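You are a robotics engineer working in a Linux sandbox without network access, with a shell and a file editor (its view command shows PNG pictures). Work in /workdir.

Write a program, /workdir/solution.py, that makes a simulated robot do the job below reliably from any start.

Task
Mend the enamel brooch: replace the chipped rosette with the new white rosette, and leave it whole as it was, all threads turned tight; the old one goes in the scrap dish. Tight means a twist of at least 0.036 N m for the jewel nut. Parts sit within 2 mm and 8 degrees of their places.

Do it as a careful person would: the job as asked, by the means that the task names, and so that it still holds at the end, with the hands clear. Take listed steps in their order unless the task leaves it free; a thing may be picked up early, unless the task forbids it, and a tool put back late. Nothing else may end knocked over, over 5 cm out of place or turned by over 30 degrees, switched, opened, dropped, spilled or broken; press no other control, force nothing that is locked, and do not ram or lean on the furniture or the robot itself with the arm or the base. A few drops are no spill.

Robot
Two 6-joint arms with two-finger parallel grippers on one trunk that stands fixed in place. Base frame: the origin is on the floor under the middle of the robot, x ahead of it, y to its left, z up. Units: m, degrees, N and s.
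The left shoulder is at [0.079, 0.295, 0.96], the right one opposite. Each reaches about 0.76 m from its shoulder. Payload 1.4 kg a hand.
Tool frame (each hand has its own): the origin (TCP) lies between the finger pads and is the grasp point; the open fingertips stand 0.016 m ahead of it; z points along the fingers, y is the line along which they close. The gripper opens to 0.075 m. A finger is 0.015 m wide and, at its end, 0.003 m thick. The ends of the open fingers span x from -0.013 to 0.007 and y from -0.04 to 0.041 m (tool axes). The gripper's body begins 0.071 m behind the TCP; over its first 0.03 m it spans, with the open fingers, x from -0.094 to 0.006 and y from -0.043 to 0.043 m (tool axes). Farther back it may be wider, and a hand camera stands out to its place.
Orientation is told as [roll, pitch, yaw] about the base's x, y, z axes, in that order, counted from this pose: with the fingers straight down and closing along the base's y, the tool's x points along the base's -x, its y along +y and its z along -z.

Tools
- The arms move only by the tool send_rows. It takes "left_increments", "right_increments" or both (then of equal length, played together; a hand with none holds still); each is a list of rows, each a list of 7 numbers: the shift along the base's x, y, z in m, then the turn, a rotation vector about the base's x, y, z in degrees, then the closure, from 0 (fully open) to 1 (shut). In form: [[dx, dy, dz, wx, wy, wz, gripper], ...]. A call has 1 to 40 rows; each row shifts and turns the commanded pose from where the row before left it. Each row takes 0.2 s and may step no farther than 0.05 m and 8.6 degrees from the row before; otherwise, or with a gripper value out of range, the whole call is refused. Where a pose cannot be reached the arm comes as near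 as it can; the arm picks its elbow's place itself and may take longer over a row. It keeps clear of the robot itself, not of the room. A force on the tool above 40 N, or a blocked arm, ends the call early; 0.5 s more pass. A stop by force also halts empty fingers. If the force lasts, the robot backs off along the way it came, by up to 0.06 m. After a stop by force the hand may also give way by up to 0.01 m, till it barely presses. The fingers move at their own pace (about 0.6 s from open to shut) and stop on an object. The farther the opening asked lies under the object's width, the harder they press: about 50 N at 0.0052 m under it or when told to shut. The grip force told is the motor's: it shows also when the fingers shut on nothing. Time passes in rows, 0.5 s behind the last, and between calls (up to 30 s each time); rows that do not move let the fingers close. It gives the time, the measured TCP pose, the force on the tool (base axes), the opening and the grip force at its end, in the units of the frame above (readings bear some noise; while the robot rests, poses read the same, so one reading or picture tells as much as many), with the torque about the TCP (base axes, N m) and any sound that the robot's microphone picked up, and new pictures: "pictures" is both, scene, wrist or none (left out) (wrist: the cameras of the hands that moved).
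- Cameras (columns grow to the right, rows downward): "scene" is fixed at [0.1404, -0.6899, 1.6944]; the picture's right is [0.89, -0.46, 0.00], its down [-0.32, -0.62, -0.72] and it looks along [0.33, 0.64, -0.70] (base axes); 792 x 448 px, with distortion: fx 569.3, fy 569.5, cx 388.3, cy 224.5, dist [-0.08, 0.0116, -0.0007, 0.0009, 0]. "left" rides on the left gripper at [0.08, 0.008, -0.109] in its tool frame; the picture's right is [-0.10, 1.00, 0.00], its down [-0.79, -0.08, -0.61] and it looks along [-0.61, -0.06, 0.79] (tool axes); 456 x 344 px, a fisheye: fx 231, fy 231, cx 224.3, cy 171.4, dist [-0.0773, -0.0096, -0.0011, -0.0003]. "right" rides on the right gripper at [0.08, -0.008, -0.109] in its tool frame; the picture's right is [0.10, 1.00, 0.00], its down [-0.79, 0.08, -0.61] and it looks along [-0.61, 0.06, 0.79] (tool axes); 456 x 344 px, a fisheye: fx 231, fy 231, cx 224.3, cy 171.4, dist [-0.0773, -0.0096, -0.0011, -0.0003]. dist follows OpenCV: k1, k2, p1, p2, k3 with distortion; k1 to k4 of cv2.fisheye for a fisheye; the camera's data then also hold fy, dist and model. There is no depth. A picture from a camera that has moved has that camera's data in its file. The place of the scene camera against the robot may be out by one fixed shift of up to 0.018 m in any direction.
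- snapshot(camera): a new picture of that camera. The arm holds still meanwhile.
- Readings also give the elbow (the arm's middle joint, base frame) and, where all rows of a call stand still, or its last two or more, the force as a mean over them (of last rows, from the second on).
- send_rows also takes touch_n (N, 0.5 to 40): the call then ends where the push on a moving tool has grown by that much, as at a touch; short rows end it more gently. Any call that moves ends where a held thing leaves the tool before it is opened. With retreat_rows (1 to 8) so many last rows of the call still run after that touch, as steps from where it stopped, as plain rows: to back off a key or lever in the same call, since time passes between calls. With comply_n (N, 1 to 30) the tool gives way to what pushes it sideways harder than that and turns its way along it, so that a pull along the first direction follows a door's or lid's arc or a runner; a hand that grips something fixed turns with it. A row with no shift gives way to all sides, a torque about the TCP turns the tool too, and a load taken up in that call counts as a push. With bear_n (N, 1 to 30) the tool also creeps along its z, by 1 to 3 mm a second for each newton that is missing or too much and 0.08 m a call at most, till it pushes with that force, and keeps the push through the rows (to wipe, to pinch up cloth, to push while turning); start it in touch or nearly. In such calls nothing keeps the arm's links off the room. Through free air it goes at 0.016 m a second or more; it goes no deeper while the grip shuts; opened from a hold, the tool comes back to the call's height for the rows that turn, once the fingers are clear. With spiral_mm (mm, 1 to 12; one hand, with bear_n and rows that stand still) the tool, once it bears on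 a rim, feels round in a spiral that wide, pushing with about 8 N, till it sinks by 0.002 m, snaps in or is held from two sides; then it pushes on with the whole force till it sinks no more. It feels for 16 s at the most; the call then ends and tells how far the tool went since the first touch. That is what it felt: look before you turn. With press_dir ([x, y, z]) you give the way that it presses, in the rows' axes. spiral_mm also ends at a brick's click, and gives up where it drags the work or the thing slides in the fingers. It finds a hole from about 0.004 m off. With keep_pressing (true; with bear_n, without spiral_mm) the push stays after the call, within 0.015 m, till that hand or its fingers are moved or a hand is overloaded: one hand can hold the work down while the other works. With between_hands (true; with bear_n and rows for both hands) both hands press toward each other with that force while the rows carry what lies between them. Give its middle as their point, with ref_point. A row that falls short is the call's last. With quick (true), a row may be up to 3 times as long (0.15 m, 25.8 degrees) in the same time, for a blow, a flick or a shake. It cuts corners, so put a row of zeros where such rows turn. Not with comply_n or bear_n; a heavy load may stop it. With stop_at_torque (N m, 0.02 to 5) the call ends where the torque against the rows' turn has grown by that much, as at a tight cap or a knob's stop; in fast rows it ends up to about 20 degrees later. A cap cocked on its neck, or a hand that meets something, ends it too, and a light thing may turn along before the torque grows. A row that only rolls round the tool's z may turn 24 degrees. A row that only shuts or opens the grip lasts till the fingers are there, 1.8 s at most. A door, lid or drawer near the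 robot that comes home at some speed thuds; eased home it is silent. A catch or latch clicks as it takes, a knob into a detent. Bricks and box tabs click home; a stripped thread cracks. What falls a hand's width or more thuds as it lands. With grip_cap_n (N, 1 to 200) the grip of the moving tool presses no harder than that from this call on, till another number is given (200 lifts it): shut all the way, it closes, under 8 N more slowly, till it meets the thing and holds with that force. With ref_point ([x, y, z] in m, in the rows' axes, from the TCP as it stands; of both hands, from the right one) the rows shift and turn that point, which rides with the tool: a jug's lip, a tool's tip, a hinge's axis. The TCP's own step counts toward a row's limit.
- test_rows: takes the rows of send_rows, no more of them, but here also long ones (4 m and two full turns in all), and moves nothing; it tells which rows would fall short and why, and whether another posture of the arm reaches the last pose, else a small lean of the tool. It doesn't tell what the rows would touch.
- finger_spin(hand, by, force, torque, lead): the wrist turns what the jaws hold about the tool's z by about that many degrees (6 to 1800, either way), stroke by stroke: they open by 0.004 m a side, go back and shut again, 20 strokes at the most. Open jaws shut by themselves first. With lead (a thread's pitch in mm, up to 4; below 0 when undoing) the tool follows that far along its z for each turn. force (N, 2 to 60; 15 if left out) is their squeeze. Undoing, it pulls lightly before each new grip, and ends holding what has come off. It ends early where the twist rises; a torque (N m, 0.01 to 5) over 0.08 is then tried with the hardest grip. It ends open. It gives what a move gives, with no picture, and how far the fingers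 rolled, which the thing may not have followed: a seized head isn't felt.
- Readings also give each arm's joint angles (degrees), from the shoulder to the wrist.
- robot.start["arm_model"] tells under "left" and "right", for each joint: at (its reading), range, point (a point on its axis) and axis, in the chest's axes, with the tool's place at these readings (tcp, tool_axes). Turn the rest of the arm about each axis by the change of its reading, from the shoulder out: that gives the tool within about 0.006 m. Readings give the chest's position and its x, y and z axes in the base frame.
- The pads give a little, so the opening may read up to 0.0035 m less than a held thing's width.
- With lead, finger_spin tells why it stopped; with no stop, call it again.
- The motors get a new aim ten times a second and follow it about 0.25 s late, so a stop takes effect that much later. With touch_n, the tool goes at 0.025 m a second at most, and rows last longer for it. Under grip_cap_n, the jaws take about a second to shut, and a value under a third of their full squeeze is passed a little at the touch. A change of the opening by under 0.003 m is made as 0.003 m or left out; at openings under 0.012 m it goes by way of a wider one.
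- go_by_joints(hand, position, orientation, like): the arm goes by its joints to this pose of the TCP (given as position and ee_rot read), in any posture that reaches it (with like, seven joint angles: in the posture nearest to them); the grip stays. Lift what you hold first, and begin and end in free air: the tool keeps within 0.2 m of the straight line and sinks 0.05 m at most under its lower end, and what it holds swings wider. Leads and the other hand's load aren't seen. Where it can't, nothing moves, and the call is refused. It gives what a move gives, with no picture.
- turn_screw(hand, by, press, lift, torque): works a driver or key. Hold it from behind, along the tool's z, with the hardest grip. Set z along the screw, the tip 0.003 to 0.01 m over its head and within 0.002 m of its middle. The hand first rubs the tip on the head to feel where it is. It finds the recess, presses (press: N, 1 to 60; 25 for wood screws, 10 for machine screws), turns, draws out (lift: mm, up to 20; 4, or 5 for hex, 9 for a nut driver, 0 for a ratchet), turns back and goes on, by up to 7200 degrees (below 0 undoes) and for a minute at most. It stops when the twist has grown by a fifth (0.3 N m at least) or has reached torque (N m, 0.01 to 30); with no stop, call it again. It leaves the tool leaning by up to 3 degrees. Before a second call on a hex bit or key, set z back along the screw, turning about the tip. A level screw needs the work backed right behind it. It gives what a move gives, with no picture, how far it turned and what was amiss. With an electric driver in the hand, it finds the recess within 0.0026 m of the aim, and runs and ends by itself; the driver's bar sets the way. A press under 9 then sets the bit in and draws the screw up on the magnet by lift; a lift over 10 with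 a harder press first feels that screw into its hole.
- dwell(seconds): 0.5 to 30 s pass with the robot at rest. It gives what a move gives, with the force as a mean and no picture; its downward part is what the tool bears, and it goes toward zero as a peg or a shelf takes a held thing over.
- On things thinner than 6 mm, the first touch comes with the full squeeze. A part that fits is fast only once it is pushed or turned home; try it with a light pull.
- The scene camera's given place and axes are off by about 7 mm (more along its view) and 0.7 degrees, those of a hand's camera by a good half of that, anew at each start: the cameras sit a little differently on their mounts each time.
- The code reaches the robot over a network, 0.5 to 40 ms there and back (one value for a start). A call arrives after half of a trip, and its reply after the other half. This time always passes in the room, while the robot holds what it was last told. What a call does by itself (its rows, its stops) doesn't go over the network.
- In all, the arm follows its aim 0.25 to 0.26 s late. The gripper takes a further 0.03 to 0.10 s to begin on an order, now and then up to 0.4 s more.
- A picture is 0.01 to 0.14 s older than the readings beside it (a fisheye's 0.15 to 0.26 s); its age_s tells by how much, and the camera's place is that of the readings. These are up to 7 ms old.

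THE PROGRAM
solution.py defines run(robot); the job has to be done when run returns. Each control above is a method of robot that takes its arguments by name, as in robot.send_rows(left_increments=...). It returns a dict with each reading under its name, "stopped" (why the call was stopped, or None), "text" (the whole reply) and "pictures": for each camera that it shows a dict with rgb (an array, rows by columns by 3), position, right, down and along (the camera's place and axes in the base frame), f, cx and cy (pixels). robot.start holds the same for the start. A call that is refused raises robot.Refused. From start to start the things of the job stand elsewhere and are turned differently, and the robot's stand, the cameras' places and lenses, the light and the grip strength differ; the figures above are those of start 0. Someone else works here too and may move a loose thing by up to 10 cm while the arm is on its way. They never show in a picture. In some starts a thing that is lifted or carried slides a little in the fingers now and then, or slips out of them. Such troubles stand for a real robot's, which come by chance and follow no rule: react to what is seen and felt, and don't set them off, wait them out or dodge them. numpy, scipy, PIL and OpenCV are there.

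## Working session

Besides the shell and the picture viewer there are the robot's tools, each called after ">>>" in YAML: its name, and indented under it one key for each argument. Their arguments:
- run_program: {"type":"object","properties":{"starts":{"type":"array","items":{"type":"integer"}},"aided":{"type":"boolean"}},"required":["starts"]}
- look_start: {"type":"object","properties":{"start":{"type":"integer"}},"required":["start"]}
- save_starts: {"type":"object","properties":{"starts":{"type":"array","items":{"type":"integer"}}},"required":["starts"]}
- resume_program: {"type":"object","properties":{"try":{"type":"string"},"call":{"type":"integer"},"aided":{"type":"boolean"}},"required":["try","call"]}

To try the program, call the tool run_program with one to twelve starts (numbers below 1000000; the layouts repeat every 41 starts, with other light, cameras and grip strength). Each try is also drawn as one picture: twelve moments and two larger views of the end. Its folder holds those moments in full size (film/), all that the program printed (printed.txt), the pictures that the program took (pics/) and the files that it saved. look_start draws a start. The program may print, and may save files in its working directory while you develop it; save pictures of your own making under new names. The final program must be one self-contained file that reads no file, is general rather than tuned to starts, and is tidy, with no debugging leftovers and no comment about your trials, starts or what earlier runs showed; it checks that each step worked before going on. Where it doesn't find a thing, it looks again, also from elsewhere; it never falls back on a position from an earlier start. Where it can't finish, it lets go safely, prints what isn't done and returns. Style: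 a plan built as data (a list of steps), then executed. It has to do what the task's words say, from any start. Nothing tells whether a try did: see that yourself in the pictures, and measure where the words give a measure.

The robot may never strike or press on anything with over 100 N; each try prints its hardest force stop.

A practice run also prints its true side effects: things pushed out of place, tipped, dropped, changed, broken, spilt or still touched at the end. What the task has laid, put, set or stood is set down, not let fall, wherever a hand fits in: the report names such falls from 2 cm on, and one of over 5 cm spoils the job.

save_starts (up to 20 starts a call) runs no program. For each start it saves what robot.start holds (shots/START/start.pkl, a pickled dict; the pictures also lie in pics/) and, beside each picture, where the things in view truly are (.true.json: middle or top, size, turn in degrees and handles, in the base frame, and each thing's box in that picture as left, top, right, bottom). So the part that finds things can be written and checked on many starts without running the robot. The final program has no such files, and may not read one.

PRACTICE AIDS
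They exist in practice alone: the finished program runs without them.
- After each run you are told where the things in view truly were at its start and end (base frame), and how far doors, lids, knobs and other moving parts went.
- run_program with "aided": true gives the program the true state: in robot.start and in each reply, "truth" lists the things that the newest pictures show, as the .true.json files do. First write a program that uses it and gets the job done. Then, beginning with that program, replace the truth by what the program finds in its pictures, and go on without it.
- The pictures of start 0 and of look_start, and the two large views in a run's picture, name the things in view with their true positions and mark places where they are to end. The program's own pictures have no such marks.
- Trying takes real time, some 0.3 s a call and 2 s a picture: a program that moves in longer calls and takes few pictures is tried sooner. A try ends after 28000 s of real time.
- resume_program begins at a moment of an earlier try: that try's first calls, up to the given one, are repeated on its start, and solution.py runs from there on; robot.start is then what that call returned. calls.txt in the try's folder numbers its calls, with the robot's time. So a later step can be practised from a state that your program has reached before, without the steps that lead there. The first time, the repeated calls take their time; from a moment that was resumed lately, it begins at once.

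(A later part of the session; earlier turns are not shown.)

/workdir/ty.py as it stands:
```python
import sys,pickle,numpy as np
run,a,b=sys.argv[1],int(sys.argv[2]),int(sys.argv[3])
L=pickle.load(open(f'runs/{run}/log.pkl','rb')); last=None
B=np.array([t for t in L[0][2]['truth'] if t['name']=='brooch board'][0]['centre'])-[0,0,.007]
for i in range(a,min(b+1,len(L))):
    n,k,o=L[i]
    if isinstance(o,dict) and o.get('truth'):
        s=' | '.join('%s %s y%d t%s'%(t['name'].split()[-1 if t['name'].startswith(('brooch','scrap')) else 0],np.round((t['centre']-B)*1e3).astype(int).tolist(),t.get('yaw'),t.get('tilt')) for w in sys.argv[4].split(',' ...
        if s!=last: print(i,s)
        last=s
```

```bash
cd /workdir; grep -n -B10 -A2 "Setback" runs/042_start341/dev.txt | sed 's/| back.*//' | cut -c1-200
```

```text
646-621      fit back [ 0.01 -0.01 26.98] yaw -0.2 tilt 0.2 share 1.000 
647-621      miss [-1.26 -0.83 -2.19  1.46 -2.07 -1.01] 
648-626 look True 1.00 tip [-0.11 -1.93 55.51] tilt 3.8 yaw -81.4 open 26.2 jump [-0.17  0.39 -0.38] 
649-626      fit yellow rosette [-0.53 -1.3  53.27] yaw 38.7 tilt 2.8 share 0.621 in hand [ 0.73 -0.17  2.25] 
650-626      fit back [-0.12  0.12 26.98] yaw -0.2 tilt 0.2 share 1.000 
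651-626      miss [ 0.44  1.46 -2.28  1.49 -2.42 -2.62] 
652-631 look True 1.00 tip [-3.31 -2.31 53.3 ] tilt 4.9 yaw -83.2 open 26.2 jump [-0.4  -0.1   0.32] 
653-631      fit yellow rosette [-4.22 -2.01 51.12] yaw 36.7 tilt 3.8 share 0.759 in hand [ 0.45 -0.68  2.23] 
654-631      fit back [ 0.17  0.26 26.98] yaw 0.1 tilt 0.2 share 1.000 
655-631      miss [ 4.17  2.11 -0.09  1.77 -3.43 -0.68] 
656:Setback: the hand does not get to its place
657-635 RECOVER 
658-      jewel [  0 -60   6] y17 t0 | yellow [-2 -1 56] y-83 t3 | pink [ 0  0 35] y-85 t0 | chipped [  17 -160    7] y-111 t0 | new [-1  0 30] y-86 t0 
--
722-714      fit back [-0.21  0.16 26.98] yaw -0.2 tilt 0.2 share 1.000 
723-714      miss [-0.68 -0.34  0.15  1.43 -1.89 -0.8 ] 
724-719 look True 1.00 tip [ 1.57 -0.01 56.28] tilt 3.3 yaw -82.1 open 26.3 jump [-0.39 -2.09  2.43] 
725-719      fit yellow rosette [ 1.1   0.58 53.92] yaw 35.8 tilt 2.4 share 0.633 in hand [ 0.71 -0.26  2.36] 
726-719      fit back [ 0.11  0.25 26.98] yaw 0.1 tilt 0.2 share 1.000 
727-719      miss [-1.01 -0.33 -2.93  1.46 -1.94 -0.61] 
728-725 look True 0.99 tip [ 2.68  0.7  59.97] tilt 3.1 yaw -81.8 open 26.3 jump [ 0.22  0.58 -1.28] 
729-725      fit yellow rosette [ 2.21  1.5  57.61] yaw 36.0 tilt 2.4 share 0.700 in hand [ 0.91 -0.24  2.34] 
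730-725      fit back [-0.04  0.36 26.98] yaw 0.1 tilt 0.2 share 1.000 
731-725      miss [-2.27 -1.04 -6.62  1.43 -1.79 -0.86] 
732:Setback: the hand does not get to its place
733-730 RECOVER 
734-      jewel [  0 -60   6] y17 t0 | yellow [ 0 -2 51] y-81 t3 | pink [ 0  0 35] y-86 t0 | chipped [  17 -160    7] y-111 t0 | new [ 0  0 30] y-86 t0 
735-735 STOPPED stopped in row 12 (right hand): the held thing left the tool; the commanded pose is now the measured one
736-   TEXT 735 stopped in row 12 (right hand): the held thing left the tool; the commanded pose is now the measured one
737:Setback: stopped in row 12 (right hand): the held thing left the tool; the commanded pose is now the measured one
738-736 RECOVER 
739-      jewel [  0 -60   6] y17 t0 | yellow [-38 -19   3] y-25 t0 | pink [ 0 -1 35] y-86 t0 | chipped [  17 -160    7] y-111 t0 | new [-1 -1 30] y-86 t0 
```

```bash
cd /workdir; sed -n 515,612p runs/042_start338/dev.txt | grep -v "fit back" | sed 's/| back.*//' | cut -c1-170;  python3 ty.py 042_start338 555 615 "new" | tr '\n' ';'
```

```text
524 take new rosette -74.24 -15 
527 look True 0.97 tip [-35.78  42.28  71.25] tilt 20.8 yaw -75.3 open 74.1 jump [1.6  1.12 0.21] 
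529 look True 0.94 tip [-32.2   40.51  39.14] tilt 21.1 yaw -75.4 open 74.1 jump [ 0.21 -0.06  0.32] 
529      fit new rosette [-35.02  38.21  17.36] yaw -6.8 tilt 35.4 share 0.840 
529      miss [-2.84 -1.01 -6.37 -0.09  0.41 -0.17] 
533 look True 0.94 tip [-35.39  40.24  31.3 ] tilt 20.9 yaw -75.4 open 74.1 jump [ 0.97  0.31 -0.14] 
533      fit new rosette [-34.93  38.2   17.33] yaw -6.7 tilt 35.3 share 0.857 
533      miss [ 0.44 -0.76  1.44 -0.31 -0.48  0.13] 
537 look True 0.93 tip [-35.36  39.86  20.57] tilt 20.9 yaw -75.5 open 74.1 jump [-0.08  0.47 -0.1 ] 
537      fit new rosette [-34.88  38.1   17.37] yaw -6.2 tilt 35.3 share 0.776 
537      miss [ 0.46 -0.48 -1.38 -0.34 -0.65  0.66] 
539 look True 0.93 tip [-35.17  39.75  20.7 ] tilt 20.9 yaw -75.5 open 54.0 jump [-0.22 -0.14  0.19] 
539      fit new rosette [-35.71  38.01  17.42] yaw -8.7 tilt 35.2 share 0.667 
542 look True 0.99 tip [-74.24 133.11  73.12] tilt 2.2 yaw -73.4 open 54.0 jump [-1.82 -0.24 -0.71] 
542      fit new rosette [-74.5  132.87  69.31] yaw -7.4 tilt 13.6 share 0.877 in hand [-0.29 -0.28  3.81] 
544 look True 0.98 tip [-74.13 134.01  26.83] tilt 2.7 yaw -74.0 open 54.0 jump [-0.31  0.35  0.24] 
544      fit new rosette [-74.45 133.8   23.  ] yaw -8.1 tilt 12.8 share 0.847 in hand [-0.28 -0.31  3.82] 
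544      miss [ -0.55   1.23 -10.75   0.54  -0.36  -0.3 ] 
549 look True 0.97 tip [-74.6  133.99  17.47] tilt 3.4 yaw -74.4 open 54.0 jump [-0.21 -0.79 -0.1 ] 
549      fit new rosette [-74.88 133.81  13.65] yaw -8.5 tilt 12.1 share 0.828 in hand [-0.32 -0.26  3.81] 
549      miss [-0.09  1.2  -1.37 -0.21 -0.64  0.05] 
558 look True 0.98 tip [-77.9  135.71  70.59] tilt 3.7 yaw -74.6 open 66.0 jump [-0.98  0.33 -0.17] 
558      fit new rosette [-76.34 134.67  -0.04] yaw -8.5 tilt 0.0 share 0.958 
560 look True 1.00 tip [-107.28   54.06  108.85] tilt 0.5 yaw -16.9 open 66.0 jump [ 0.56 -0.08  0.31] 
562 look True 0.99 tip [-107.1   135.78  111.32] tilt 0.1 yaw -11.1 open 66.0 jump [ 0.57  1.18 -0.62] 
562      fit new rosette [-76.34 134.82   0.1 ] yaw -8.2 tilt 1.0 share 0.986 
562 take new rosette -75.74 14 
565 look True 1.00 tip [-76.59 135.47  71.52] tilt 13.9 yaw -75.6 open 74.1 jump [ 0.97 -0.11  0.24] 
567 look True 0.99 tip [-76.44 135.36  20.8 ] tilt 14.0 yaw -75.7 open 74.1 jump [ 0.18 -0.44  0.35] 
567      fit new rosette [-76.51 133.82  -0.01] yaw -8.6 tilt 0.2 share 0.986 
567      miss [-0.06 -1.54 -3.87  0.03 -0.12 -0.37] 
572 look True 0.98 tip [-75.98 133.44  17.07] tilt 14.1 yaw -76.2 open 74.1 jump [-0.47 -0.38 -0.52] 
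572      fit new rosette [-76.43 133.84  -0.01] yaw -8.5 tilt 0.1 share 0.944 
572      miss [-0.45  0.4  -0.14  0.16 -0.1   0.26] 
576 look True 0.96 tip [-76.31 134.11   5.06] tilt 13.7 yaw -76.0 open 74.1 jump [ 0.08 -0.09  0.18] 
576      fit new rosette [-76.47 133.81  -0.01] yaw -8.5 tilt 0.1 share 0.903 
576      miss [-0.16 -0.3  -1.73 -0.16 -0.67  0.06] 
581 look True 0.97 tip [-76.41 133.66   3.94] tilt 13.7 yaw -76.1 open 74.1 jump [-0.43  0.51 -0.25] 
581      fit new rosette [-76.46 133.78  -0.  ] yaw -8.7 tilt 0.4 share 0.875 
581      miss [-0.05  0.11 -0.61 -0.16 -0.77 -0.03] 
583 look True 1.00 tip [-75.96 133.64   4.1 ] tilt 13.8 yaw -76.2 open 53.4 jump [ 0.    0.14 -0.  ] 
583      fit new rosette [-76.17 131.73   0.  ] yaw -9.9 tilt 0.4 share 0.849 
584 STOPPED stopped in row 7 (left hand): the held thing left the tool; the commanded pose is now the measured one
   TEXT 584 stopped in row 7 (left hand): the held thing left the tool; the commanded pose is now the measured one
Setback: stopped in row 7 (left hand): the held thing left the tool; the commanded pose is now the measured one
585 RECOVER 
      jewel [-75 -33   6] y-18 t0 | yellow [-74  29   3] y-87 t0 | pink [15 75  3] y-87 t0 | chipped [  24 -154    7] y-117 t0 | new [-76 133   3] y-99 t0 
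590      fit new rosette [-75.81 133.07  -0.  ] yaw -8.5 tilt 0.2 share 1.000 
592 look True 0.99 tip [-105.64   52.34  111.09] tilt 0.1 yaw -16.6 open 27.0 jump [-1.25  1.62 -0.7 ] 
594 look True 0.98 tip [-105.03  134.24  111.32] tilt 0.1 yaw -11.0 open 27.0 jump [ 0.13  0.6  -0.71] 
594      fit new rosette [-75.82 132.92   0.18] yaw -8.3 tilt 0.8 share 0.990 
594 take new rosette -75.84 18 
597 look True 0.99 tip [-76.93 133.3   69.98] tilt 17.7 yaw -75.5 open 73.8 jump [0.8  0.02 0.27] 
599 look True 0.99 tip [-76.4  133.    20.75] tilt 17.7 yaw -75.5 open 73.8 jump [ 0.44 -0.34  0.43] 
599      fit new rosette [-75.79 131.89   0.  ] yaw -8.7 tilt 0.2 share 0.861 
599      miss [ 0.61 -1.11 -3.45 -0.2  -0.48 -0.64] 
601 look True 0.99 tip [-76.11 132.43  16.68] tilt 17.8 yaw -76.1 open 73.8 jump [-0.29 -0.23  0.29] 
601      fit new rosette [-75.93 131.76  -0.02] yaw -8.7 tilt 0.1 share 0.917 
601      miss [ 0.17 -0.67  0.62 -0.1  -0.55  0.04] 
605 look True 1.00 tip [-76.88 131.48   6.13] tilt 17.2 yaw -76.4 open 73.8 jump [ 0.02 -0.66  0.11] 
605      fit new rosette [-75.87 131.55   0.01] yaw -8.5 tilt 0.2 share 0.958 
605      miss [ 1.01  0.06 -2.43 -0.6  -0.95  0.54] 
610 look True 0.97 tip [-75.84 131.74   4.38] tilt 17.1 yaw -76.1 open 73.8 jump [-0.11 -0.16 -0.1 ] 
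610      fit new rosette [-75.84 132.02  -0.03] yaw -9.0 tilt 0.4 share 0.819 
610      miss [ 0.    0.28 -0.68 -0.73 -0.82 -0.28] 
612 look True 0.98 tip [-75.76 132.21   4.57] tilt 17.1 yaw -76.2 open 53.4 jump [ 0.23  0.01 -0.07] 
612      fit new rosette [-76.52 131.3   -0.01] yaw -9.5 tilt 0.3 share 0.889 
613 STOPPED stopped in row 6 (left hand): the held thing left the tool; the commanded pose is now the measured one
   TEXT 613 stopped in row 6 (left hand): the held thing left the tool; the commanded pose is now the measured one
Setback: stopped in row 6 (left hand): the held thing left the tool; the commanded pose is now the measured one
614 RECOVER 
      jewel [-75 -33   6] y-18 t0 | yellow [-74  29   3] y-87 t0 | pink [15 75  3] y-87 t0 | chipped [  24 -154    7] y-117 t0 | new [-78 135   3] y-105 t0 
619      fit new rosette [-78.46 135.09   0.01] yaw -14.6 tilt 0.2 share 1.000 
555 new [-77, 135, 8] y-99 t10;556 new [-76, 135, 3] y-98 t0;582 new [-76, 133, 3] y-99 t1;584 new [-76, 133, 3] y-99 t0;611 new [-76, 133, 3] y-100 t1;613 new [-78, 135, 3] y-105 t0;
```

```bash
cd /workdir; grep -n " take " runs/042_start341/dev.txt;  sed -n 590,650p runs/042_start341/dev.txt | grep -v "fit back" | sed 's/| back.*//' | cut -c1-170
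```

```text
238:227 take yellow rosette -84.62 0 
304:293 take pink rosette 44.25 18 
361:356 take chipped rosette 33.71 14 
438:426 take new rosette 33.94 18 
521:501 take pink rosette 43.63 18 
587:553 take yellow rosette -84.58 0 
673:653 take yellow rosette -83.5 0 
747:744 take yellow rosette 34.12 18 
831:818 take jewel nut 15.0 26 
1134:1082 take new rosette 18.81 14 
1173:1115 take yellow rosette 35.37 18 
558 look True 0.96 tip [-63.37 -58.17  14.42] tilt 1.0 yaw -84.3 open 45.1 jump [0.06 0.37 0.89] 
558      fit yellow rosette [-60.14 -59.    -0.02] yaw 35.4 tilt 0.1 share 0.963 
558      miss [ 3.23 -0.83  1.18  0.21 -0.98 -0.39] 
561 look True 0.99 tip [-60.75 -58.62  14.73] tilt 0.6 yaw -84.7 open 45.1 jump [ 0.11  0.19 -0.08] 
561      fit yellow rosette [-60.02 -59.16  -0.01] yaw 35.1 tilt 0.0 share 0.889 
561      miss [ 0.73 -0.54  0.87 -0.13 -0.6  -0.27] 
566 look True 0.98 tip [-59.69 -59.88   3.52] tilt 0.8 yaw -84.8 open 45.1 jump [-0.01  0.69 -0.46] 
566      fit yellow rosette [-60.37 -58.62  -0.02] yaw 35.1 tilt 0.2 share 0.833 
566      miss [-0.68  1.25 -1.52  0.37 -0.73 -0.09] 
569 look True 0.96 tip [-60.27 -58.66   1.46] tilt 0.8 yaw -84.2 open 45.1 jump [ 0.12 -0.08  0.14] 
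569      fit yellow rosette [-60.18 -59.88  -0.  ] yaw 35.4 tilt 0.1 share 0.796 
569      miss [ 0.09 -1.22  0.54  0.43 -0.73 -0.4 ] 
571 look True 1.00 tip [-59.93 -59.9    1.82] tilt 0.9 yaw -84.3 open 45.1 jump [-0.47  0.32  0.06] 
571      fit yellow rosette [-60.38 -59.48  -0.03] yaw 34.6 tilt 0.1 share 0.907 
571      miss [-0.45  0.42  0.18 -0.03 -0.88 -1.12] 
573 look True 0.98 tip [-59.95 -59.56   2.24] tilt 0.9 yaw -84.3 open 26.3 jump [ 0.07 -0.1   0.17] 
573      fit yellow rosette [-60.32 -58.82  -0.01] yaw 34.1 tilt 0.1 share 0.933 
576 look True 0.99 tip [-2.06 -1.09 72.19] tilt 1.1 yaw -82.5 open 26.3 jump [ 1.67 -1.68  0.28] 
576      fit yellow rosette [-3.15  0.33 69.96] yaw 38.5 tilt 0.4 share 0.677 in hand [ 1.55 -0.85  2.25] 
577 look True 1.00 tip [-2.07 -1.07 72.19] tilt 1.1 yaw -82.5 open 26.3 jump [ 0.02 -0.01 -0.  ] 
577      fit yellow rosette [-3.15  0.38 69.95] yaw 38.8 tilt 0.3 share 0.733 in hand [ 1.58 -0.83  2.26] 
577      miss [  3.48  -0.21 -18.96   0.32  -0.03  -2.52] 
589 look True 0.99 tip [-0.5  -1.37 57.56] tilt 3.1 yaw -84.1 open 26.3 jump [ 0.62 -1.1   0.11] 
589      fit yellow rosette [-0.93 -0.09 55.32] yaw 34.6 tilt 2.3 share 0.533 in hand [ 1.35 -0.18  2.24] 
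589      miss [ 2.18  0.25 -4.33  1.22 -1.86 -0.92] 
595 look True 1.00 tip [ 1.64 -0.26 52.25] tilt 3.1 yaw -83.9 open 26.3 jump [ 0.91 -0.62  0.61] 
595      fit yellow rosette [ 1.15  1.5  50.02] yaw 34.7 tilt 2.4 share 0.613 in hand [ 1.82 -0.19  2.22] 
595      miss [-0.58 -1.02  0.95  1.61 -1.76  1.44] 
600 look True 1.00 tip [ 0.03 -2.66 53.8 ] tilt 3.4 yaw -81.6 open 26.3 jump [-1.09 -0.33  0.09] 
600      fit yellow rosette [-0.71 -1.78 51.58] yaw 39.1 tilt 2.4 share 0.552 in hand [ 0.98 -0.48  2.26] 
600      miss [ 1.26  1.27 -0.62  1.38 -2.11 -0.88] 
605 look True 1.00 tip [ 3.05 -1.6  54.55] tilt 2.9 yaw -81.6 open 26.3 jump [-0.49 -0.49  0.22] 
605      fit yellow rosette [ 2.74 -0.22 52.3 ] yaw 36.8 tilt 1.9 share 0.600 in hand [1.41 0.01 2.25] 
605      miss [-1.8   0.12 -1.37  1.24 -1.64 -0.9 ] 
610 look True 1.00 tip [ 1.74 -0.94 55.56] tilt 3.6 yaw -81.6 open 26.3 jump [ 0.1  -0.66  0.01] 
610      fit yellow rosette [ 1.52  0.73 53.33] yaw 36.2 tilt 2.7 share 0.656 in hand [1.69 0.18 2.23] 
610      miss [-0.35 -0.53 -2.38  1.   -2.49 -0.48] 
615 look True 1.00 tip [ 6.63  0.01 57.91] tilt 2.6 yaw -81.1 open 26.3 jump [-0.59 -0.71  0.  ] 
615      fit yellow rosette [ 6.25  1.17 55.67] yaw 37.8 tilt 1.7 share 0.700 in hand [ 1.21 -0.1   2.25] 
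615      miss [-5.42 -1.04 -4.7   0.77 -1.56 -1.31] 
621 look True 1.00 tip [ 1.67 -0.57 55.41] tilt 3.3 yaw -81.4 open 26.2 jump [ 0.07  0.13 -0.48] 
621      fit yellow rosette [ 1.26  0.2  53.16] yaw 36.1 tilt 2.3 share 0.567 in hand [ 0.85 -0.16  2.25] 
621      miss [-1.26 -0.83 -2.19  1.46 -2.07 -1.01] 
626 look True 1.00 tip [-0.11 -1.93 55.51] tilt 3.8 yaw -81.4 open 26.2 jump [-0.17  0.39 -0.38] 
626      fit yellow rosette [-0.53 -1.3  53.27] yaw 38.7 tilt 2.8 share 0.621 in hand [ 0.73 -0.17  2.25] 
```

```bash
cd /workdir && cat build.sh && wc -l src/*.py solution.py && cat src/a_base.py
```

```text
#!/bin/bash
cd /workdir; cat src/[a-y]_*.py "$@" src/z_dev.py > solution.py; cat src/[a-y]_*.py > lib.py; python3 -m py_compile solution.py
    89 src/a_base.py
   171 src/b_pic.py
   134 src/c_board.py
   369 src/d_arm.py
   208 src/e_parts.py
   971 src/f_job.py
    95 src/z_dev.py
  2037 solution.py
  4074 total
"""Mend the enamel brooch: swap the chipped rosette for the new one and screw the jewel nut tight.

The arm's readings are too coarse for a 3 mm post, so all places are given in the frame of the
brooch board (origin on the mat under the post, x away from the robot, z up), and the hand camera
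measures the hand against that board. Lengths are in metres, angles in degrees.
"""
from contextlib import suppress
from itertools import product

import cv2
import numpy as np
from scipy.spatial.transform import Rotation


class Trouble(Exception):
    """A step could not be done."""


class Setback(Trouble):
    """Something went wrong that a new attempt at the step may mend."""


class Stopped(Setback):
    """The robot ended a move early."""


# ---------------------------------------------------------------- rigid motions

UP = np.array([0., 0., 1.])
FINGERS_DOWN = np.diag([-1., 1., -1.])


def pose(R=np.eye(3), p=(0, 0, 0)):
    T = np.eye(4)
    T[:3, :3], T[:3, 3] = R, p
    return T


def inv(T):
    return pose(T[:3, :3].T, -T[:3, :3].T @ T[:3, 3])


def apply(T, points):
    return np.asarray(points) @ T[:3, :3].T + T[:3, 3]


def shift(x=0., y=0., z=0.):
    return pose(p=(x, y, z))


def turn(axis, degrees):
    return pose(Rotation.from_euler(axis, degrees, degrees=True).as_matrix())


def rotvec(R):
    return Rotation.from_matrix(R[:3, :3]).as_rotvec()


def twist(d):
    """The small motion [shift, rotation vector in radians] as a pose."""
    return pose(Rotation.from_rotvec(d[3:]).as_matrix(), d[:3])


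def untwist(T):
    return np.r_[T[:3, 3], rotvec(T)]


def wrap(angle, period=360.):
    return (angle + period / 2) % period - period / 2


def yaw_of(T):
    return np.degrees(np.arctan2(T[1, 0] - T[0, 1], T[0, 0] + T[1, 1]))


def tilt_of(T):
    return np.degrees(np.arccos(np.clip(T[2, 2], -1, 1)))


def unit(v):
    return v / (np.linalg.norm(v, axis=-1, keepdims=True) + 1e-12)


def ring(angles):
    """Level unit vectors at these angles (radians)."""
    angles = np.asarray(angles, float)
    return np.stack([np.cos(angles), np.sin(angles), 0 * angles], -1)
```

```bash
cd /workdir && sed -n 1,520p src/f_job.py
```

```text
# ---------------------------------------------------------------- the hand among the things

SEAT = .027                 # height of the brooch's disc, on which the stack lies
TOP = .049                  # height of the post's end
LEAD_IN = .0016             # how far the nut goes on before its thread takes
THREAD = 2160.              # the nut's turn from there until it is tight
PITCH = .0006
FLATS = .0129               # the fingers shut further than this on the nut's flats, but not on its corners
SAFE = .072                 # fingertips at this height clear everything on the board
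SQUEEZE = 15.               # newtons; at this grip the nut slips in the fingers at twice the twist asked for
HARD_SQUEEZE = 40.          # for undoing the tight nut
TWIST = .05                 # N m at which the nut counts as tight
PLAY = .0017                # how far the brooch may stand from the middle of its holder
AWRY = 4.5                  # how far a rosette may be turned from its place
FINGER_HALF_WIDTH = .0055
FINGER_REACH = .0018        # how far the fingers reach beyond their outline in the pictures
SEEK = [(0, 0), (0, 0), (.0011, 0), (-.0011, 0), (0, .0011), (0, -.0011)]      # aims for a hole over the post
LEANS, FAR_LEANS, ASKEW_LEANS = (0, 6, 10, 14, 18), range(10, 51, 4), range(-15, 66, 5)
STROKES = ((10, 90), (13, 80), (16, 70), (19, 65), (22, 60), (26, 60), (26, 45))    # lean and half the turn
CAMERA_BODY = np.array([[x, y, z] for x in (.06, .1) for y in (-.03, 0, .03) for z in (-.1, -.125)])
HOLDER = [((0, 0), .034), ((-.029, .019), .013), ((-.029, -.019), .013)]    # discs that cover block and leaves

LYING = np.array([.002, .002, .0002, .5, .5, 6])        # how far a pose may be from where it was last seen
IN_HAND = np.array([.002, .002, .0003, 1, 1, 8])
ANYWHERE = np.array([.004, .004, .0003, 1, 1, 12])


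class Thing:
    def __init__(self, name, shape, level=None):
        self.name, self.shape = name, shape
        self.level = level              # its place in the brooch's stack
        self.pose = None                # on the board, as last seen
        self.lost = True                # not known to be at that pose
        self.askew = False              # leaning or lying on other things
        self.on_post = False
        self.angle = None               # of its petals on the finished brooch
        self.laid_at = np.ones(2)       # where the hand last laid it aside

    @property
    def place(self):
        return self.pose[:3, 3]

    @property
    def least_share(self):
        """How much of its outline has to show for it to count as seen."""
        return .35 if self.askew else .6

    def stand(self, T, z):
        """Notes it as standing level at height z, where T has it."""
        self.pose, self.lost, self.askew = shift(*T[:2, 3], z) @ turn("z", yaw_of(T)), False, False

    def update(self, T):
        """Notes a small move; what stands level stays level at its height."""
        if self.askew:
            self.pose = T
        else:
            self.stand(T, self.place[2])

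    def alike(self, T, spin=0.):
        """Of the poses that look like T, the one nearest to its last pose turned by `spin`."""
        change = yaw_of(T) - spin - (0 if self.pose is None else yaw_of(self.pose))
        return T @ turn("z", wrap(change, self.shape.period) - change)


def hand_points(opening):
    """Points all over both fingers and round the camera, in the tool's frame."""
    t = np.linspace(0, 1, 6)[:, None, None, None]
    points = np.vstack([(b[None, :, None] * t + b[None, None, :] * (1 - t)).reshape(-1, 3) for b in FINGER_BODIES])
    points = np.unique(points, axis=0) + [0, opening / 2, 0]
    return np.vstack([points, points * [1, -1, 1], CAMERA_BODY])


class Mender:
    def __init__(self, robot):
        self.robot, self.arm, self.picture = robot, None, None
        self.things = {thing.name: thing for thing in (
            Thing("back", BACK), Thing("chipped rosette", WHITE, 0), Thing("new rosette", WHITE, 0),
            Thing("pink rosette", PINK, 1), Thing("yellow rosette", YELLOW, 2), Thing("jewel nut", NUT, 3),
            Thing("dish", DISH))}
        self.back, self.nut, self.dish = (self.things[name] for name in ("back", "jewel nut", "dish"))
        self.held = self.grasp = self.in_hand = None    # the thing, its pose in the tool when taken, and now
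        self.unseen = 0                                 # pictures in a row that did not show it
        self.screwed = THREAD                           # how far the nut is turned on

    # -- seeing

    def cover(self, over=-1., but=()):
        """Pixels of the last picture that are covered by things higher than `over`."""
        mask = np.zeros(self.picture.hidden.shape, bool)
        for thing in self.things.values():
            T = self.arm.tool @ self.in_hand if thing is self.held else thing.pose
            if T is not None and thing not in but and T[2, 3] > over:
                mask |= self.picture.outline(self.arm.tool @ self.arm.mount, apply(T, thing.shape.corners()))
        return grow(mask, 1)

    def view(self, thing, z):
        """The last picture, with the pixels in which a thing at height z would be covered."""
        covered = self.cover(z + (-.001 if thing is self.back else .001), [thing, self.dish])
        if z < BLOCK_HEIGHT - .004:
            covered |= self.picture.outline(self.picture.camera, BLOCK_CORNERS)
        return self.picture, covered

    def look(self):
        """Takes a picture and updates the hand's pose, the brooch and what is held."""
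        picture = self.picture = self.arm.snapshot()
        picture.covered = self.cover()
        found = self.arm.register(picture)
        if not found:
            self.arm.jostled()
            found = self.arm.register(picture)
        log_look(self, found)
        if not found:
            raise Setback("the board is not where it was")
        picture.balance(MAT_POINTS)
        if self.held:
            self.see_held()
        if self.back.pose is not None:
            self.see_back()

    def see_back(self):
        """Updates the brooch's place, and tells whether it shows seated in its holder."""
        T = self.see(self.back, self.back.pose)
        if T is None or np.abs(T[:2, 3]).max() > PLAY:
            return False
        self.back.stand(T, SEAT)
        for thing in self.stack():
            thing.pose[:2, 3] = self.back.place[:2]
        return True

    def stack(self):
        return [thing for thing in self.things.values() if thing.on_post]

    def see(self, thing, guess, sigma=LYING):
        """Where a thing shows close to a guess, or None."""
        T, share = thing.shape.fit([self.view(thing, guess[2, 3])], guess, sigma)
        log_fit(self, thing, T, share)
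        return T if share > thing.least_share else None

    def follow_up(self, thing, sigma=LYING):
        """Updates a lying thing's pose, and tells whether it still shows there."""
        T = self.see(thing, thing.pose, sigma)
        if T is not None:
            thing.update(T)
        return T is not None

    def see_held(self):
        """Updates how the held thing sits in the fingers. A faint match can only bear out how it sat."""
        thing, tool = self.held, self.arm.tool
        T, share = thing.shape.fit([self.view(thing, (tool @ self.grasp)[2, 3])], tool @ self.grasp, IN_HAND)
        log_fit(self, thing, T, share)
        change = untwist(inv(tool @ self.in_hand) @ T)
        way = np.linalg.norm(change[:3])
        if share > thing.least_share:
            self.in_hand = self.in_hand @ twist(change * (1 if way > .0006 else .5))
        self.unseen = 0 if share > thing.least_share or share > .3 and way < .0012 else self.unseen + 1
        thing.pose = tool @ self.in_hand

    def check_hold(self):
        slide = inv(self.grasp) @ self.in_hand
        if self.unseen > 1 or np.linalg.norm(slide[:3, 3]) > .0018 or tilt_of(slide) > 4:
            raise Setback(f"the {self.held.name} has slid in the fingers")

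    def search(self, thing, refuted):
        """The likeliest pose of a part anywhere in the last picture, the post included, or None."""
        def best(fits):
            return best_of((T, share) for T, share in fits if share > .55 and shape.has_colour(picture, T)
                           and all(np.linalg.norm(T[:3, 3] - place) > .015 for place in refuted))

        picture, shape, eye = self.picture, thing.shape, self.picture.camera[:3, 3]
        rays = list(shape.likely_places(picture, self.cover(but=[thing, self.dish])))
        guesses = [shift(*(eye + ray * (z + shape.face - eye[2]) / ray[2])[:2], z)
                   for ray in rays for z in {self.support(eye + ray), 0}]
        if thing.level == len(self.stack()):
            guesses.append(shift(*self.back.place[:2], self.seat_of(thing)))
            rays.append(guesses[-1][:3, 3] + .004 * UP - eye)
        fits = [shape.fit_any_turn([self.view(thing, guess[2, 3])], guess, ANYWHERE) for guess in guesses]
        if best(fits)[1] < .85:
            guesses = [guess for ray in rays for guess in shape.likely_poses(*self.view(thing, SEAT), ray)]
            fits += [shape.fit_freely([self.view(thing, guess[2, 3])], guess) for guess in guesses]
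        log_fit(self, thing, *best(fits))
        return best(fits)[0]

    def confirm(self, thing, guess):
        """Looks at a likely pose from two more places. If all pictures agree, notes how the part lies there."""
        shape, views = thing.shape, [self.view(thing, guess[2, 3])]
        ray = guess[:3, 3] - self.picture.camera[:3, 3]
        for side in (-.06, .06):
            self.travel(next(self.lookouts(guess[:2, 3] + (0, side)), self.arm.tool))
            self.look()
            views.append(self.view(thing, guess[2, 3]))
        rough = [shape.fit_freely(views, shift(*ray * rise / ray[2]) @ guess, 8) for rise in (0, -.012, .012, .024)]
        T, share = shape.fit_freely(views, best_of(rough)[0])
        log_fit(self, thing, T, share)
        if share < .62 or tilt_of(T) > 75:
            return False
        T, on_post = thing.alike(T), thing.level == len(self.stack()) and self.is_centred(T)
        z = self.seat_of(thing) if on_post else self.support(T[:3, 3])
        thing.stand(T, z)
        if abs(T[2, 3] - z) > .003 or shape.radius * np.sin(np.radians(tilt_of(T))) > .002:
            thing.pose, thing.askew = T, True
        thing.on_post = on_post and not thing.askew
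        return True

    def seat_of(self, thing):
        """The height of a part's foot when it is on the post."""
        if thing is self.nut:
            return TOP - LEAD_IN - PITCH * np.clip(self.screwed, 0, THREAD) / 360
        return SEAT + thing.level * WHITE.height

    def is_centred(self, T, within=.002):
        return np.linalg.norm((T[:3, 3] - self.back.place)[:2]) < within

    def measure_stack(self, drag=0.):
        """Looks at the brooch from above and notes how its parts lie, expecting them turned by about `drag`."""
        self.travel(self.over_brooch(SAFE))
        self.look()
        if not self.see_back():
            raise Setback("the brooch is not to be seen in its holder")
        for thing in self.stack():
            thing.stand(thing.pose, self.seat_of(thing))
            views = [self.view(thing, thing.place[2])]
            T, share = thing.shape.fit_any_turn(views, thing.pose, LYING * [.5, .5, 1, 1, 1, 2])
            log_fit(self, thing, T, share)
            if share < .5:
                raise Setback(f"the {thing.name} is not to be seen on the brooch")
            thing.stand(thing.alike(T, drag), thing.place[2])

    def awry(self, thing):
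        """The turn that would bring a rosette back to the way it lay on the brooch."""
        return wrap(thing.angle + yaw_of(self.back.pose) - yaw_of(thing.pose))

    def support(self, point):
        """The height of what a small thing at this place lies on."""
        if np.linalg.norm(PEGS - point[:2], axis=1).min() < PEG_RADIUS:
            return PEG_HEIGHT
        if self.dish.pose is not None and (np.abs(apply(inv(self.dish.pose), point)[:2]) < DISH.half).all():
            return DISH.floor
        return 0. if (np.abs(point[:2]) < BOARD).all() else -.009

    def lookouts(self, near=(0, 0)):
        """Poses from which the board is seen well, the one nearest to a place first."""
        spots = [(min(near[0], 0) - .03, .7 * near[1], .11), (-.05, 0, .16), (-.05, -.1, .13), (-.05, .1, .13),
                 (.03, .06, .12), (.03, -.06, .12), (-.12, 0, .13)]
        for spot in map(np.array, spots):
            for lean in (0, 10, 20, 30):
                target = grip_pose(spot, self.arm.heading(spot) / 2, lean)
                if self.arm.ease([target]) > 15:
                    yield target
                    break

    def views(self, thing):
        """Offers the last picture, then new ones from one lookout after another."""
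        yield
        for target in self.lookouts((0, 0) if thing.pose is None else thing.place[:2]):
            self.travel(target)
            self.look()
            yield

    def find_board(self):
        """Finds the board anew from above."""
        for target in self.lookouts():
            self.travel(target)
            picture = self.picture = self.arm.snapshot()
            if self.arm.relocate(picture):
                picture.balance(MAT_POINTS)
                return
        raise Trouble("the brooch board is not to be seen")

    def find(self, thing):
        """Makes sure where a part is, looking from several places."""
        refuted = []
        for _ in self.views(thing):
            if not thing.lost and self.follow_up(thing):
                return
            thing.on_post, was_on_post = False, thing.on_post
            guess = self.search(thing, refuted)
            if guess is not None and self.confirm(thing, guess):
                return
            thing.on_post, refuted = was_on_post, [] if guess is None else [guess[:3, 3], *refuted[:1]]
        raise Trouble(f"the {thing.name} is not to be seen")

    def find_flat(self, thing):
        """Finds a part; one that lies askew is taken up and laid flat on the mat."""
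        self.find(thing)
        if thing.askew:
            self.take(thing)
            self.lay_down()
            self.find(thing)

    def find_dish(self):
        """Makes sure where the dish is; a faint match will do if it bears out the known place."""
        best = (None, .025)
        for _ in self.views(self.dish):
            T, score = DISH.find(self.picture, self.cover(but=[self.dish]))
            log_fit(self, self.dish, T, score)
            if .02 < score < .045 and self.dish.pose is not None and np.linalg.norm(T[:3, 3] - self.dish.place) < .012:
                return
            best = max(best, (T, score), key=lambda f: f[1])
            if score >= .045:
                break
        if best[0] is None:
            raise Trouble("the scrap dish is not to be seen")
        self.dish.pose = best[0]

    # -- choosing grips and places

    def grip_at(self, T, yaw, lean):
        """The tool's pose for gripping a thing at T, with the fingers' lowest corner level with its foot."""
        corner = -.001 if tilt_of(T) > .1 else .0002 if T[2, 3] < DISH.floor + .001 else -.0003
        height = corner + FINGER_REACH + FINGER_HALF_WIDTH * abs(np.sin(np.radians(lean)))
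        return T @ grip_pose(height * UP, yaw - yaw_of(T), lean)

    def over_brooch(self, height):
        """The tool's pose with the fingertips at this height over the post, as upright as is easy."""
        targets = [grip_pose(height * UP, 0, lean) for lean in LEANS]
        return next((target for target in targets if self.arm.ease([target]) > 22), targets[-1])

    def span(self, thing):
        """The opening with which the fingers go round a thing."""
        return np.clip(2 * thing.shape.radius + .016, .036, OPENING)

    def obstacles(self, but):
        """Middle, radius and height of cylinders that cover all on the board except the dish and one thing."""
        found = [(peg, PEG_RADIUS, PEG_HEIGHT) for peg in PEGS]
        found += [(middle, radius, SEAT) for middle, radius in HOLDER] + [((0, 0), .003, TOP)]
        return found + [(t.place[:2], t.shape.radius + .002, t.place[2] + t.shape.height) for t in self.things.values()
                        if t.pose is not None and t not in (but, self.back, self.dish, self.held)]

    def room(self, tool, opening, but):
        """How far the hand at this pose keeps from the other things on the board."""
        points = apply(tool, hand_points(opening))
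        gaps = [np.maximum(np.linalg.norm(points[:, :2] - middle, axis=1) - radius, points[:, 2] - top)
                for middle, radius, top in self.obstacles(but)]
        in_dish = apply(inv(self.dish.pose), points)
        to_rim = np.abs((np.abs(in_dish[:, :2]) - DISH.half + .003).max(1)) - .003
        gaps.append(np.maximum(to_rim, in_dish[:, 2] - DISH.height))
        return min(np.min(gaps), apply(tool, CAMERA_BODY)[:, 2].min())

    def gap_round(self, T, thing):
        """How far a thing at T keeps from all others and from the mat's border."""
        gaps = [np.linalg.norm(T[:2, 3] - middle) - radius for middle, radius, _ in self.obstacles(thing)]
        gaps.append((np.abs(apply(inv(self.dish.pose), T[:3, 3])[:2]) - DISH.half).max())
        gaps.append((MAT - np.abs(T[:2, 3])).min() + .008)
        return min(gaps) - thing.shape.radius

    def grips(self, thing, goal, leans, least_ease=3):
        """Cost, hand yaw and lean of the ways to take a thing, between two petals each side, and bring it to a goal."""
        shape = thing.shape
        step, first = (15, 0) if shape is NUT else (shape.period, yaw_of(thing.pose) + shape.period / 2 - 90)
        yaws = wrap(first + np.arange(0, 360, step / 2 if thing.askew else step))
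        for yaw, lean in product(yaws, ASKEW_LEANS if thing.askew else leans):
            tool = self.grip_at(thing.pose, yaw, lean)
            tools = [tool] + ([] if goal is None else [goal @ inv(thing.pose) @ tool])
            ease = self.arm.ease(tools + [shift(z=.04) @ t for t in tools])
            if ease > least_ease:
                room = 1 if thing.on_post else self.room(tool, self.span(thing), thing)
                room = min(room, apply(tool, hand_points(self.span(thing)))[:, 2].min() + .003)
                awry = sum(abs(wrap(hand_yaw(t) - self.arm.heading(t[:3, 3]) / 2)) for t in tools) / len(tools)
                steep, roll = max(abs(lean), 180 - tilt_of(tool)), np.degrees(np.arcsin(abs(tool[2, 1])))
                cost = steep + steep ** 2 / 30 + 2 * roll + awry / 6 + max(EASY - ease, 0) ** 2 / 25
                yield cost + max(.005 - room, 0) * 6000 + max(-room, 0) * 30000, yaw, lean

    def free_spot(self):
        """A pose on the mat for the held thing, with room for the fingers and within easy reach.

        A thing that sits very slanted in the fingers is tipped, so that the hand need not lean too far.
        """
        thing, R = self.held, pose(self.in_hand[:3, :3])
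        lean = np.degrees(np.arcsin(-R[0, 2]))
        tip = lean - np.clip(lean, -3, 24)
        tipped = shift(z=thing.shape.radius * abs(np.sin(np.radians(tip)))) @ inv(R) @ turn("y", tip) @ R
        for spin in (0, 45, -45, 90, -90, 135, -135):
            choices = []
            for x, y in product(np.arange(-.075, .07, .015), np.arange(-.21, .211, .015)):
                spot = shift(x, y, 0) @ turn("z", yaw_of(thing.pose) + spin) @ tipped
                room = self.gap_round(spot, thing)
                room = min(room, self.room(self.carrying(spot), self.span(thing), thing)) if room > .004 else 0
                if room > .004:
                    choices.append((np.hypot(x, y) + 6 * max(.018 - room, 0), spot))
            best = (np.inf, None)
            for cost, spot in sorted(choices, key=lambda c: c[0]):
                if cost < best[0]:
                    ease = self.arm.ease([self.carrying(spot), shift(z=SAFE) @ self.carrying(spot)])
                    cost += .004 * max(EASY - ease, 0) if ease > 12 else np.inf
                    best = min(best, (cost, spot), key=lambda b: b[0])
            if best[1] is not None:
                return best[1]
        raise Trouble(f"there is no free spot for the {thing.name}")

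    def dish_spot(self):
        """The pose for the held rosette in the dish, tilted no more than the arm's reach demands."""
        thing, choices = self.held, []
        ahead = self.arm.heading(self.dish.place)
        for tilt in range(0, 31, 5):
            for yaw in range(-180, 180, 15):
                lift = DISH.floor + (thing.shape.radius + .003) * np.sin(np.radians(tilt))
                spot = shift(*self.dish.place[:2], lift) @ turn("z", ahead) @ turn("y", -tilt) @ turn("z", yaw)
                tool = self.carrying(spot)
                ease = self.arm.ease([tool, shift(z=SAFE) @ tool])
                if ease > 3:
                    room = self.room(tool, self.arm.opening + .008, thing)
                    awry = abs(wrap(hand_yaw(tool) - ahead / 2))
                    choices.append((tilt + awry / 10 + max(20 - ease, 0) + max(.008 - room, 0) * 3000, spot))
        if not choices:
            raise Trouble("the dish is out of the arm's reach")
        return min(choices, key=lambda c: c[0])[1]

    # -- moving

    def check_grip(self):
        if self.held and self.arm.opening < 1.5 * self.held.shape.radius:
            thing, self.held = self.held, None
            thing.lost = True
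            raise Setback(f"the {thing.name} slipped out of the fingers")

    def above(self, tool):
        """This pose lifted clear of all things, and drawn in a little where the arm would stretch too far."""
        tip = apply(tool, TIP)
        inward, up = -ring(np.radians(self.arm.heading(tip))), (SAFE - tip[2]) * UP
        targets = [shift(*up + way * inward) @ tool for way in np.arange(0, .03, .003)]
        return next((target for target in targets if self.arm.ease([target]) > 5), targets[0])

    def rise(self):
        if self.arm.tip[2] < SAFE - .006:
            self.arm.go(self.above(self.arm.tool), .008)
        self.check_grip()

    def withdraw(self):
        """Takes the lifted hand to the highest lookout."""
        self.arm.go(max(self.lookouts(), key=lambda target: target[2, 3], default=self.arm.tool))

    def travel(self, target):
        """Goes to a pose, over the top of everything unless it is straight above or below."""
        arm, there = self.arm, apply(target, TIP)
        if np.linalg.norm((there - arm.tip)[:2]) > .008 or abs(wrap(hand_yaw(target) - hand_yaw(arm.tool))) > 10:
            self.rise()
            if there[2] < SAFE - .006:
                arm.go(self.above(target))
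                self.check_grip()
                self.look()
        arm.go(target, .02 if there[2] > SAFE - .006 else .008)
        self.check_grip()

    def align(self, goal, across, height, watch=None, floor=-1.):
        """Looks and nudges in turn until the tool is at goal(), or what it holds has dipped under `floor`."""
        point = self.in_hand[:3, 3] if self.held else TIP
        for _ in range(10):
            self.look()
            if watch and not self.follow_up(watch) and not watch.on_post:
                watch.lost = True
                raise Setback(f"the {watch.name} is not where it was")
            log_align(self, goal(), point)
            if self.arm.is_near(goal(), across, height, point=point) or apply(self.arm.tool, point)[2] < floor:
                return
            self.arm.creep(goal(), .7 * across, .7 * height, point=point, tries=4, floor=floor)
            self.check_grip()
        if not self.arm.is_near(goal(), 2 * across, 2 * height, 3, point):
            raise Setback("the hand does not get to its place")

    def close_on(self, thing, grip, across, height, squeeze=SQUEEZE):
        """Brings the open fingers to the pose grip() and shuts them; once more if the arm sags or starts up."""
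        arm, opening = self.arm, self.arm.opening
        for _ in range(4):
            self.align(grip, across, height, None if thing.on_post and thing is self.nut else thing)
            arm.shut(squeeze)
            arm.jostled()
            gripped = 1.65 * thing.shape.radius < arm.opening < 2 * thing.shape.radius + .002
            if gripped and abs(arm.miss(grip())[2]) < height + .0012:
                return
            log("regrip", arm.opening * 1e3, arm.miss(grip())[2] * 1e3)
            arm.set_opening(opening)
        thing.lost = True
        raise Setback(f"the fingers missed the {thing.name}")

    def hold(self, thing):
        """Notes how the thing, which still stands on its support, sits between the shut fingers."""
        self.look()
        self.follow_up(thing, LYING * [1, 1, 1, 1, 1, 2])
        self.held, self.unseen, thing.on_post = thing, 0, False
        self.grasp = self.in_hand = inv(self.arm.tool) @ thing.pose

    def grip(self, thing, goal=None, leans=LEANS, higher=0.):
        """Takes hold of a thing that has been found."""
        arm, choices = self.arm, list(self.grips(thing, goal, leans))
        if not choices:
            raise Trouble(f"the {thing.name} is out of the arm's reach")
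        _, yaw, lean = min(choices)
        log("take", thing.name, yaw, lean)
        turned = yaw_of(thing.pose)

        def grip():
            spin = (yaw_of(thing.pose) - turned) * (thing is not self.nut)
            return shift(z=higher) @ self.grip_at(thing.pose, yaw + spin, lean)

        hover = shift(z=thing.shape.height + .008)
        self.rise()
        arm.set_opening(self.span(thing))
        self.travel(shift(z=.004) @ hover @ grip())
        self.align(lambda: hover @ grip(), .002, .003, thing)
        arm.creep(shift(z=.002) @ grip(), .001, .001)
        tolerances = (.0015, .0018) if thing.askew else (.0009, .0007)
        self.close_on(thing, grip, *tolerances)
        for swing in (15, -30):
            if thing is self.nut and arm.opening > FLATS:       # held by its corners it might roll
                log("corners", arm.opening * 1e3)
                yaw += swing
                arm.set_opening(self.span(thing))
                arm.go(shift(z=.003) @ grip(), free=False)
                self.close_on(thing, grip, *tolerances)
        self.hold(thing)

    def take(self, thing, goal=None, leans=LEANS):
        """Grips a thing and lifts it clear. One that lies too far off for such a grip is first fetched nearer."""
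        awkward = not (thing.on_post or thing.askew or any(self.grips(thing, goal, leans, 15)))
        if awkward and np.linalg.norm(thing.place[:2] - thing.laid_at) > .01:
            self.grip(thing, None, FAR_LEANS)
            self.rise()
            self.lay_down()
            raise Setback(f"the {thing.name} had to be fetched nearer")
        self.grip(thing, goal, leans)
```

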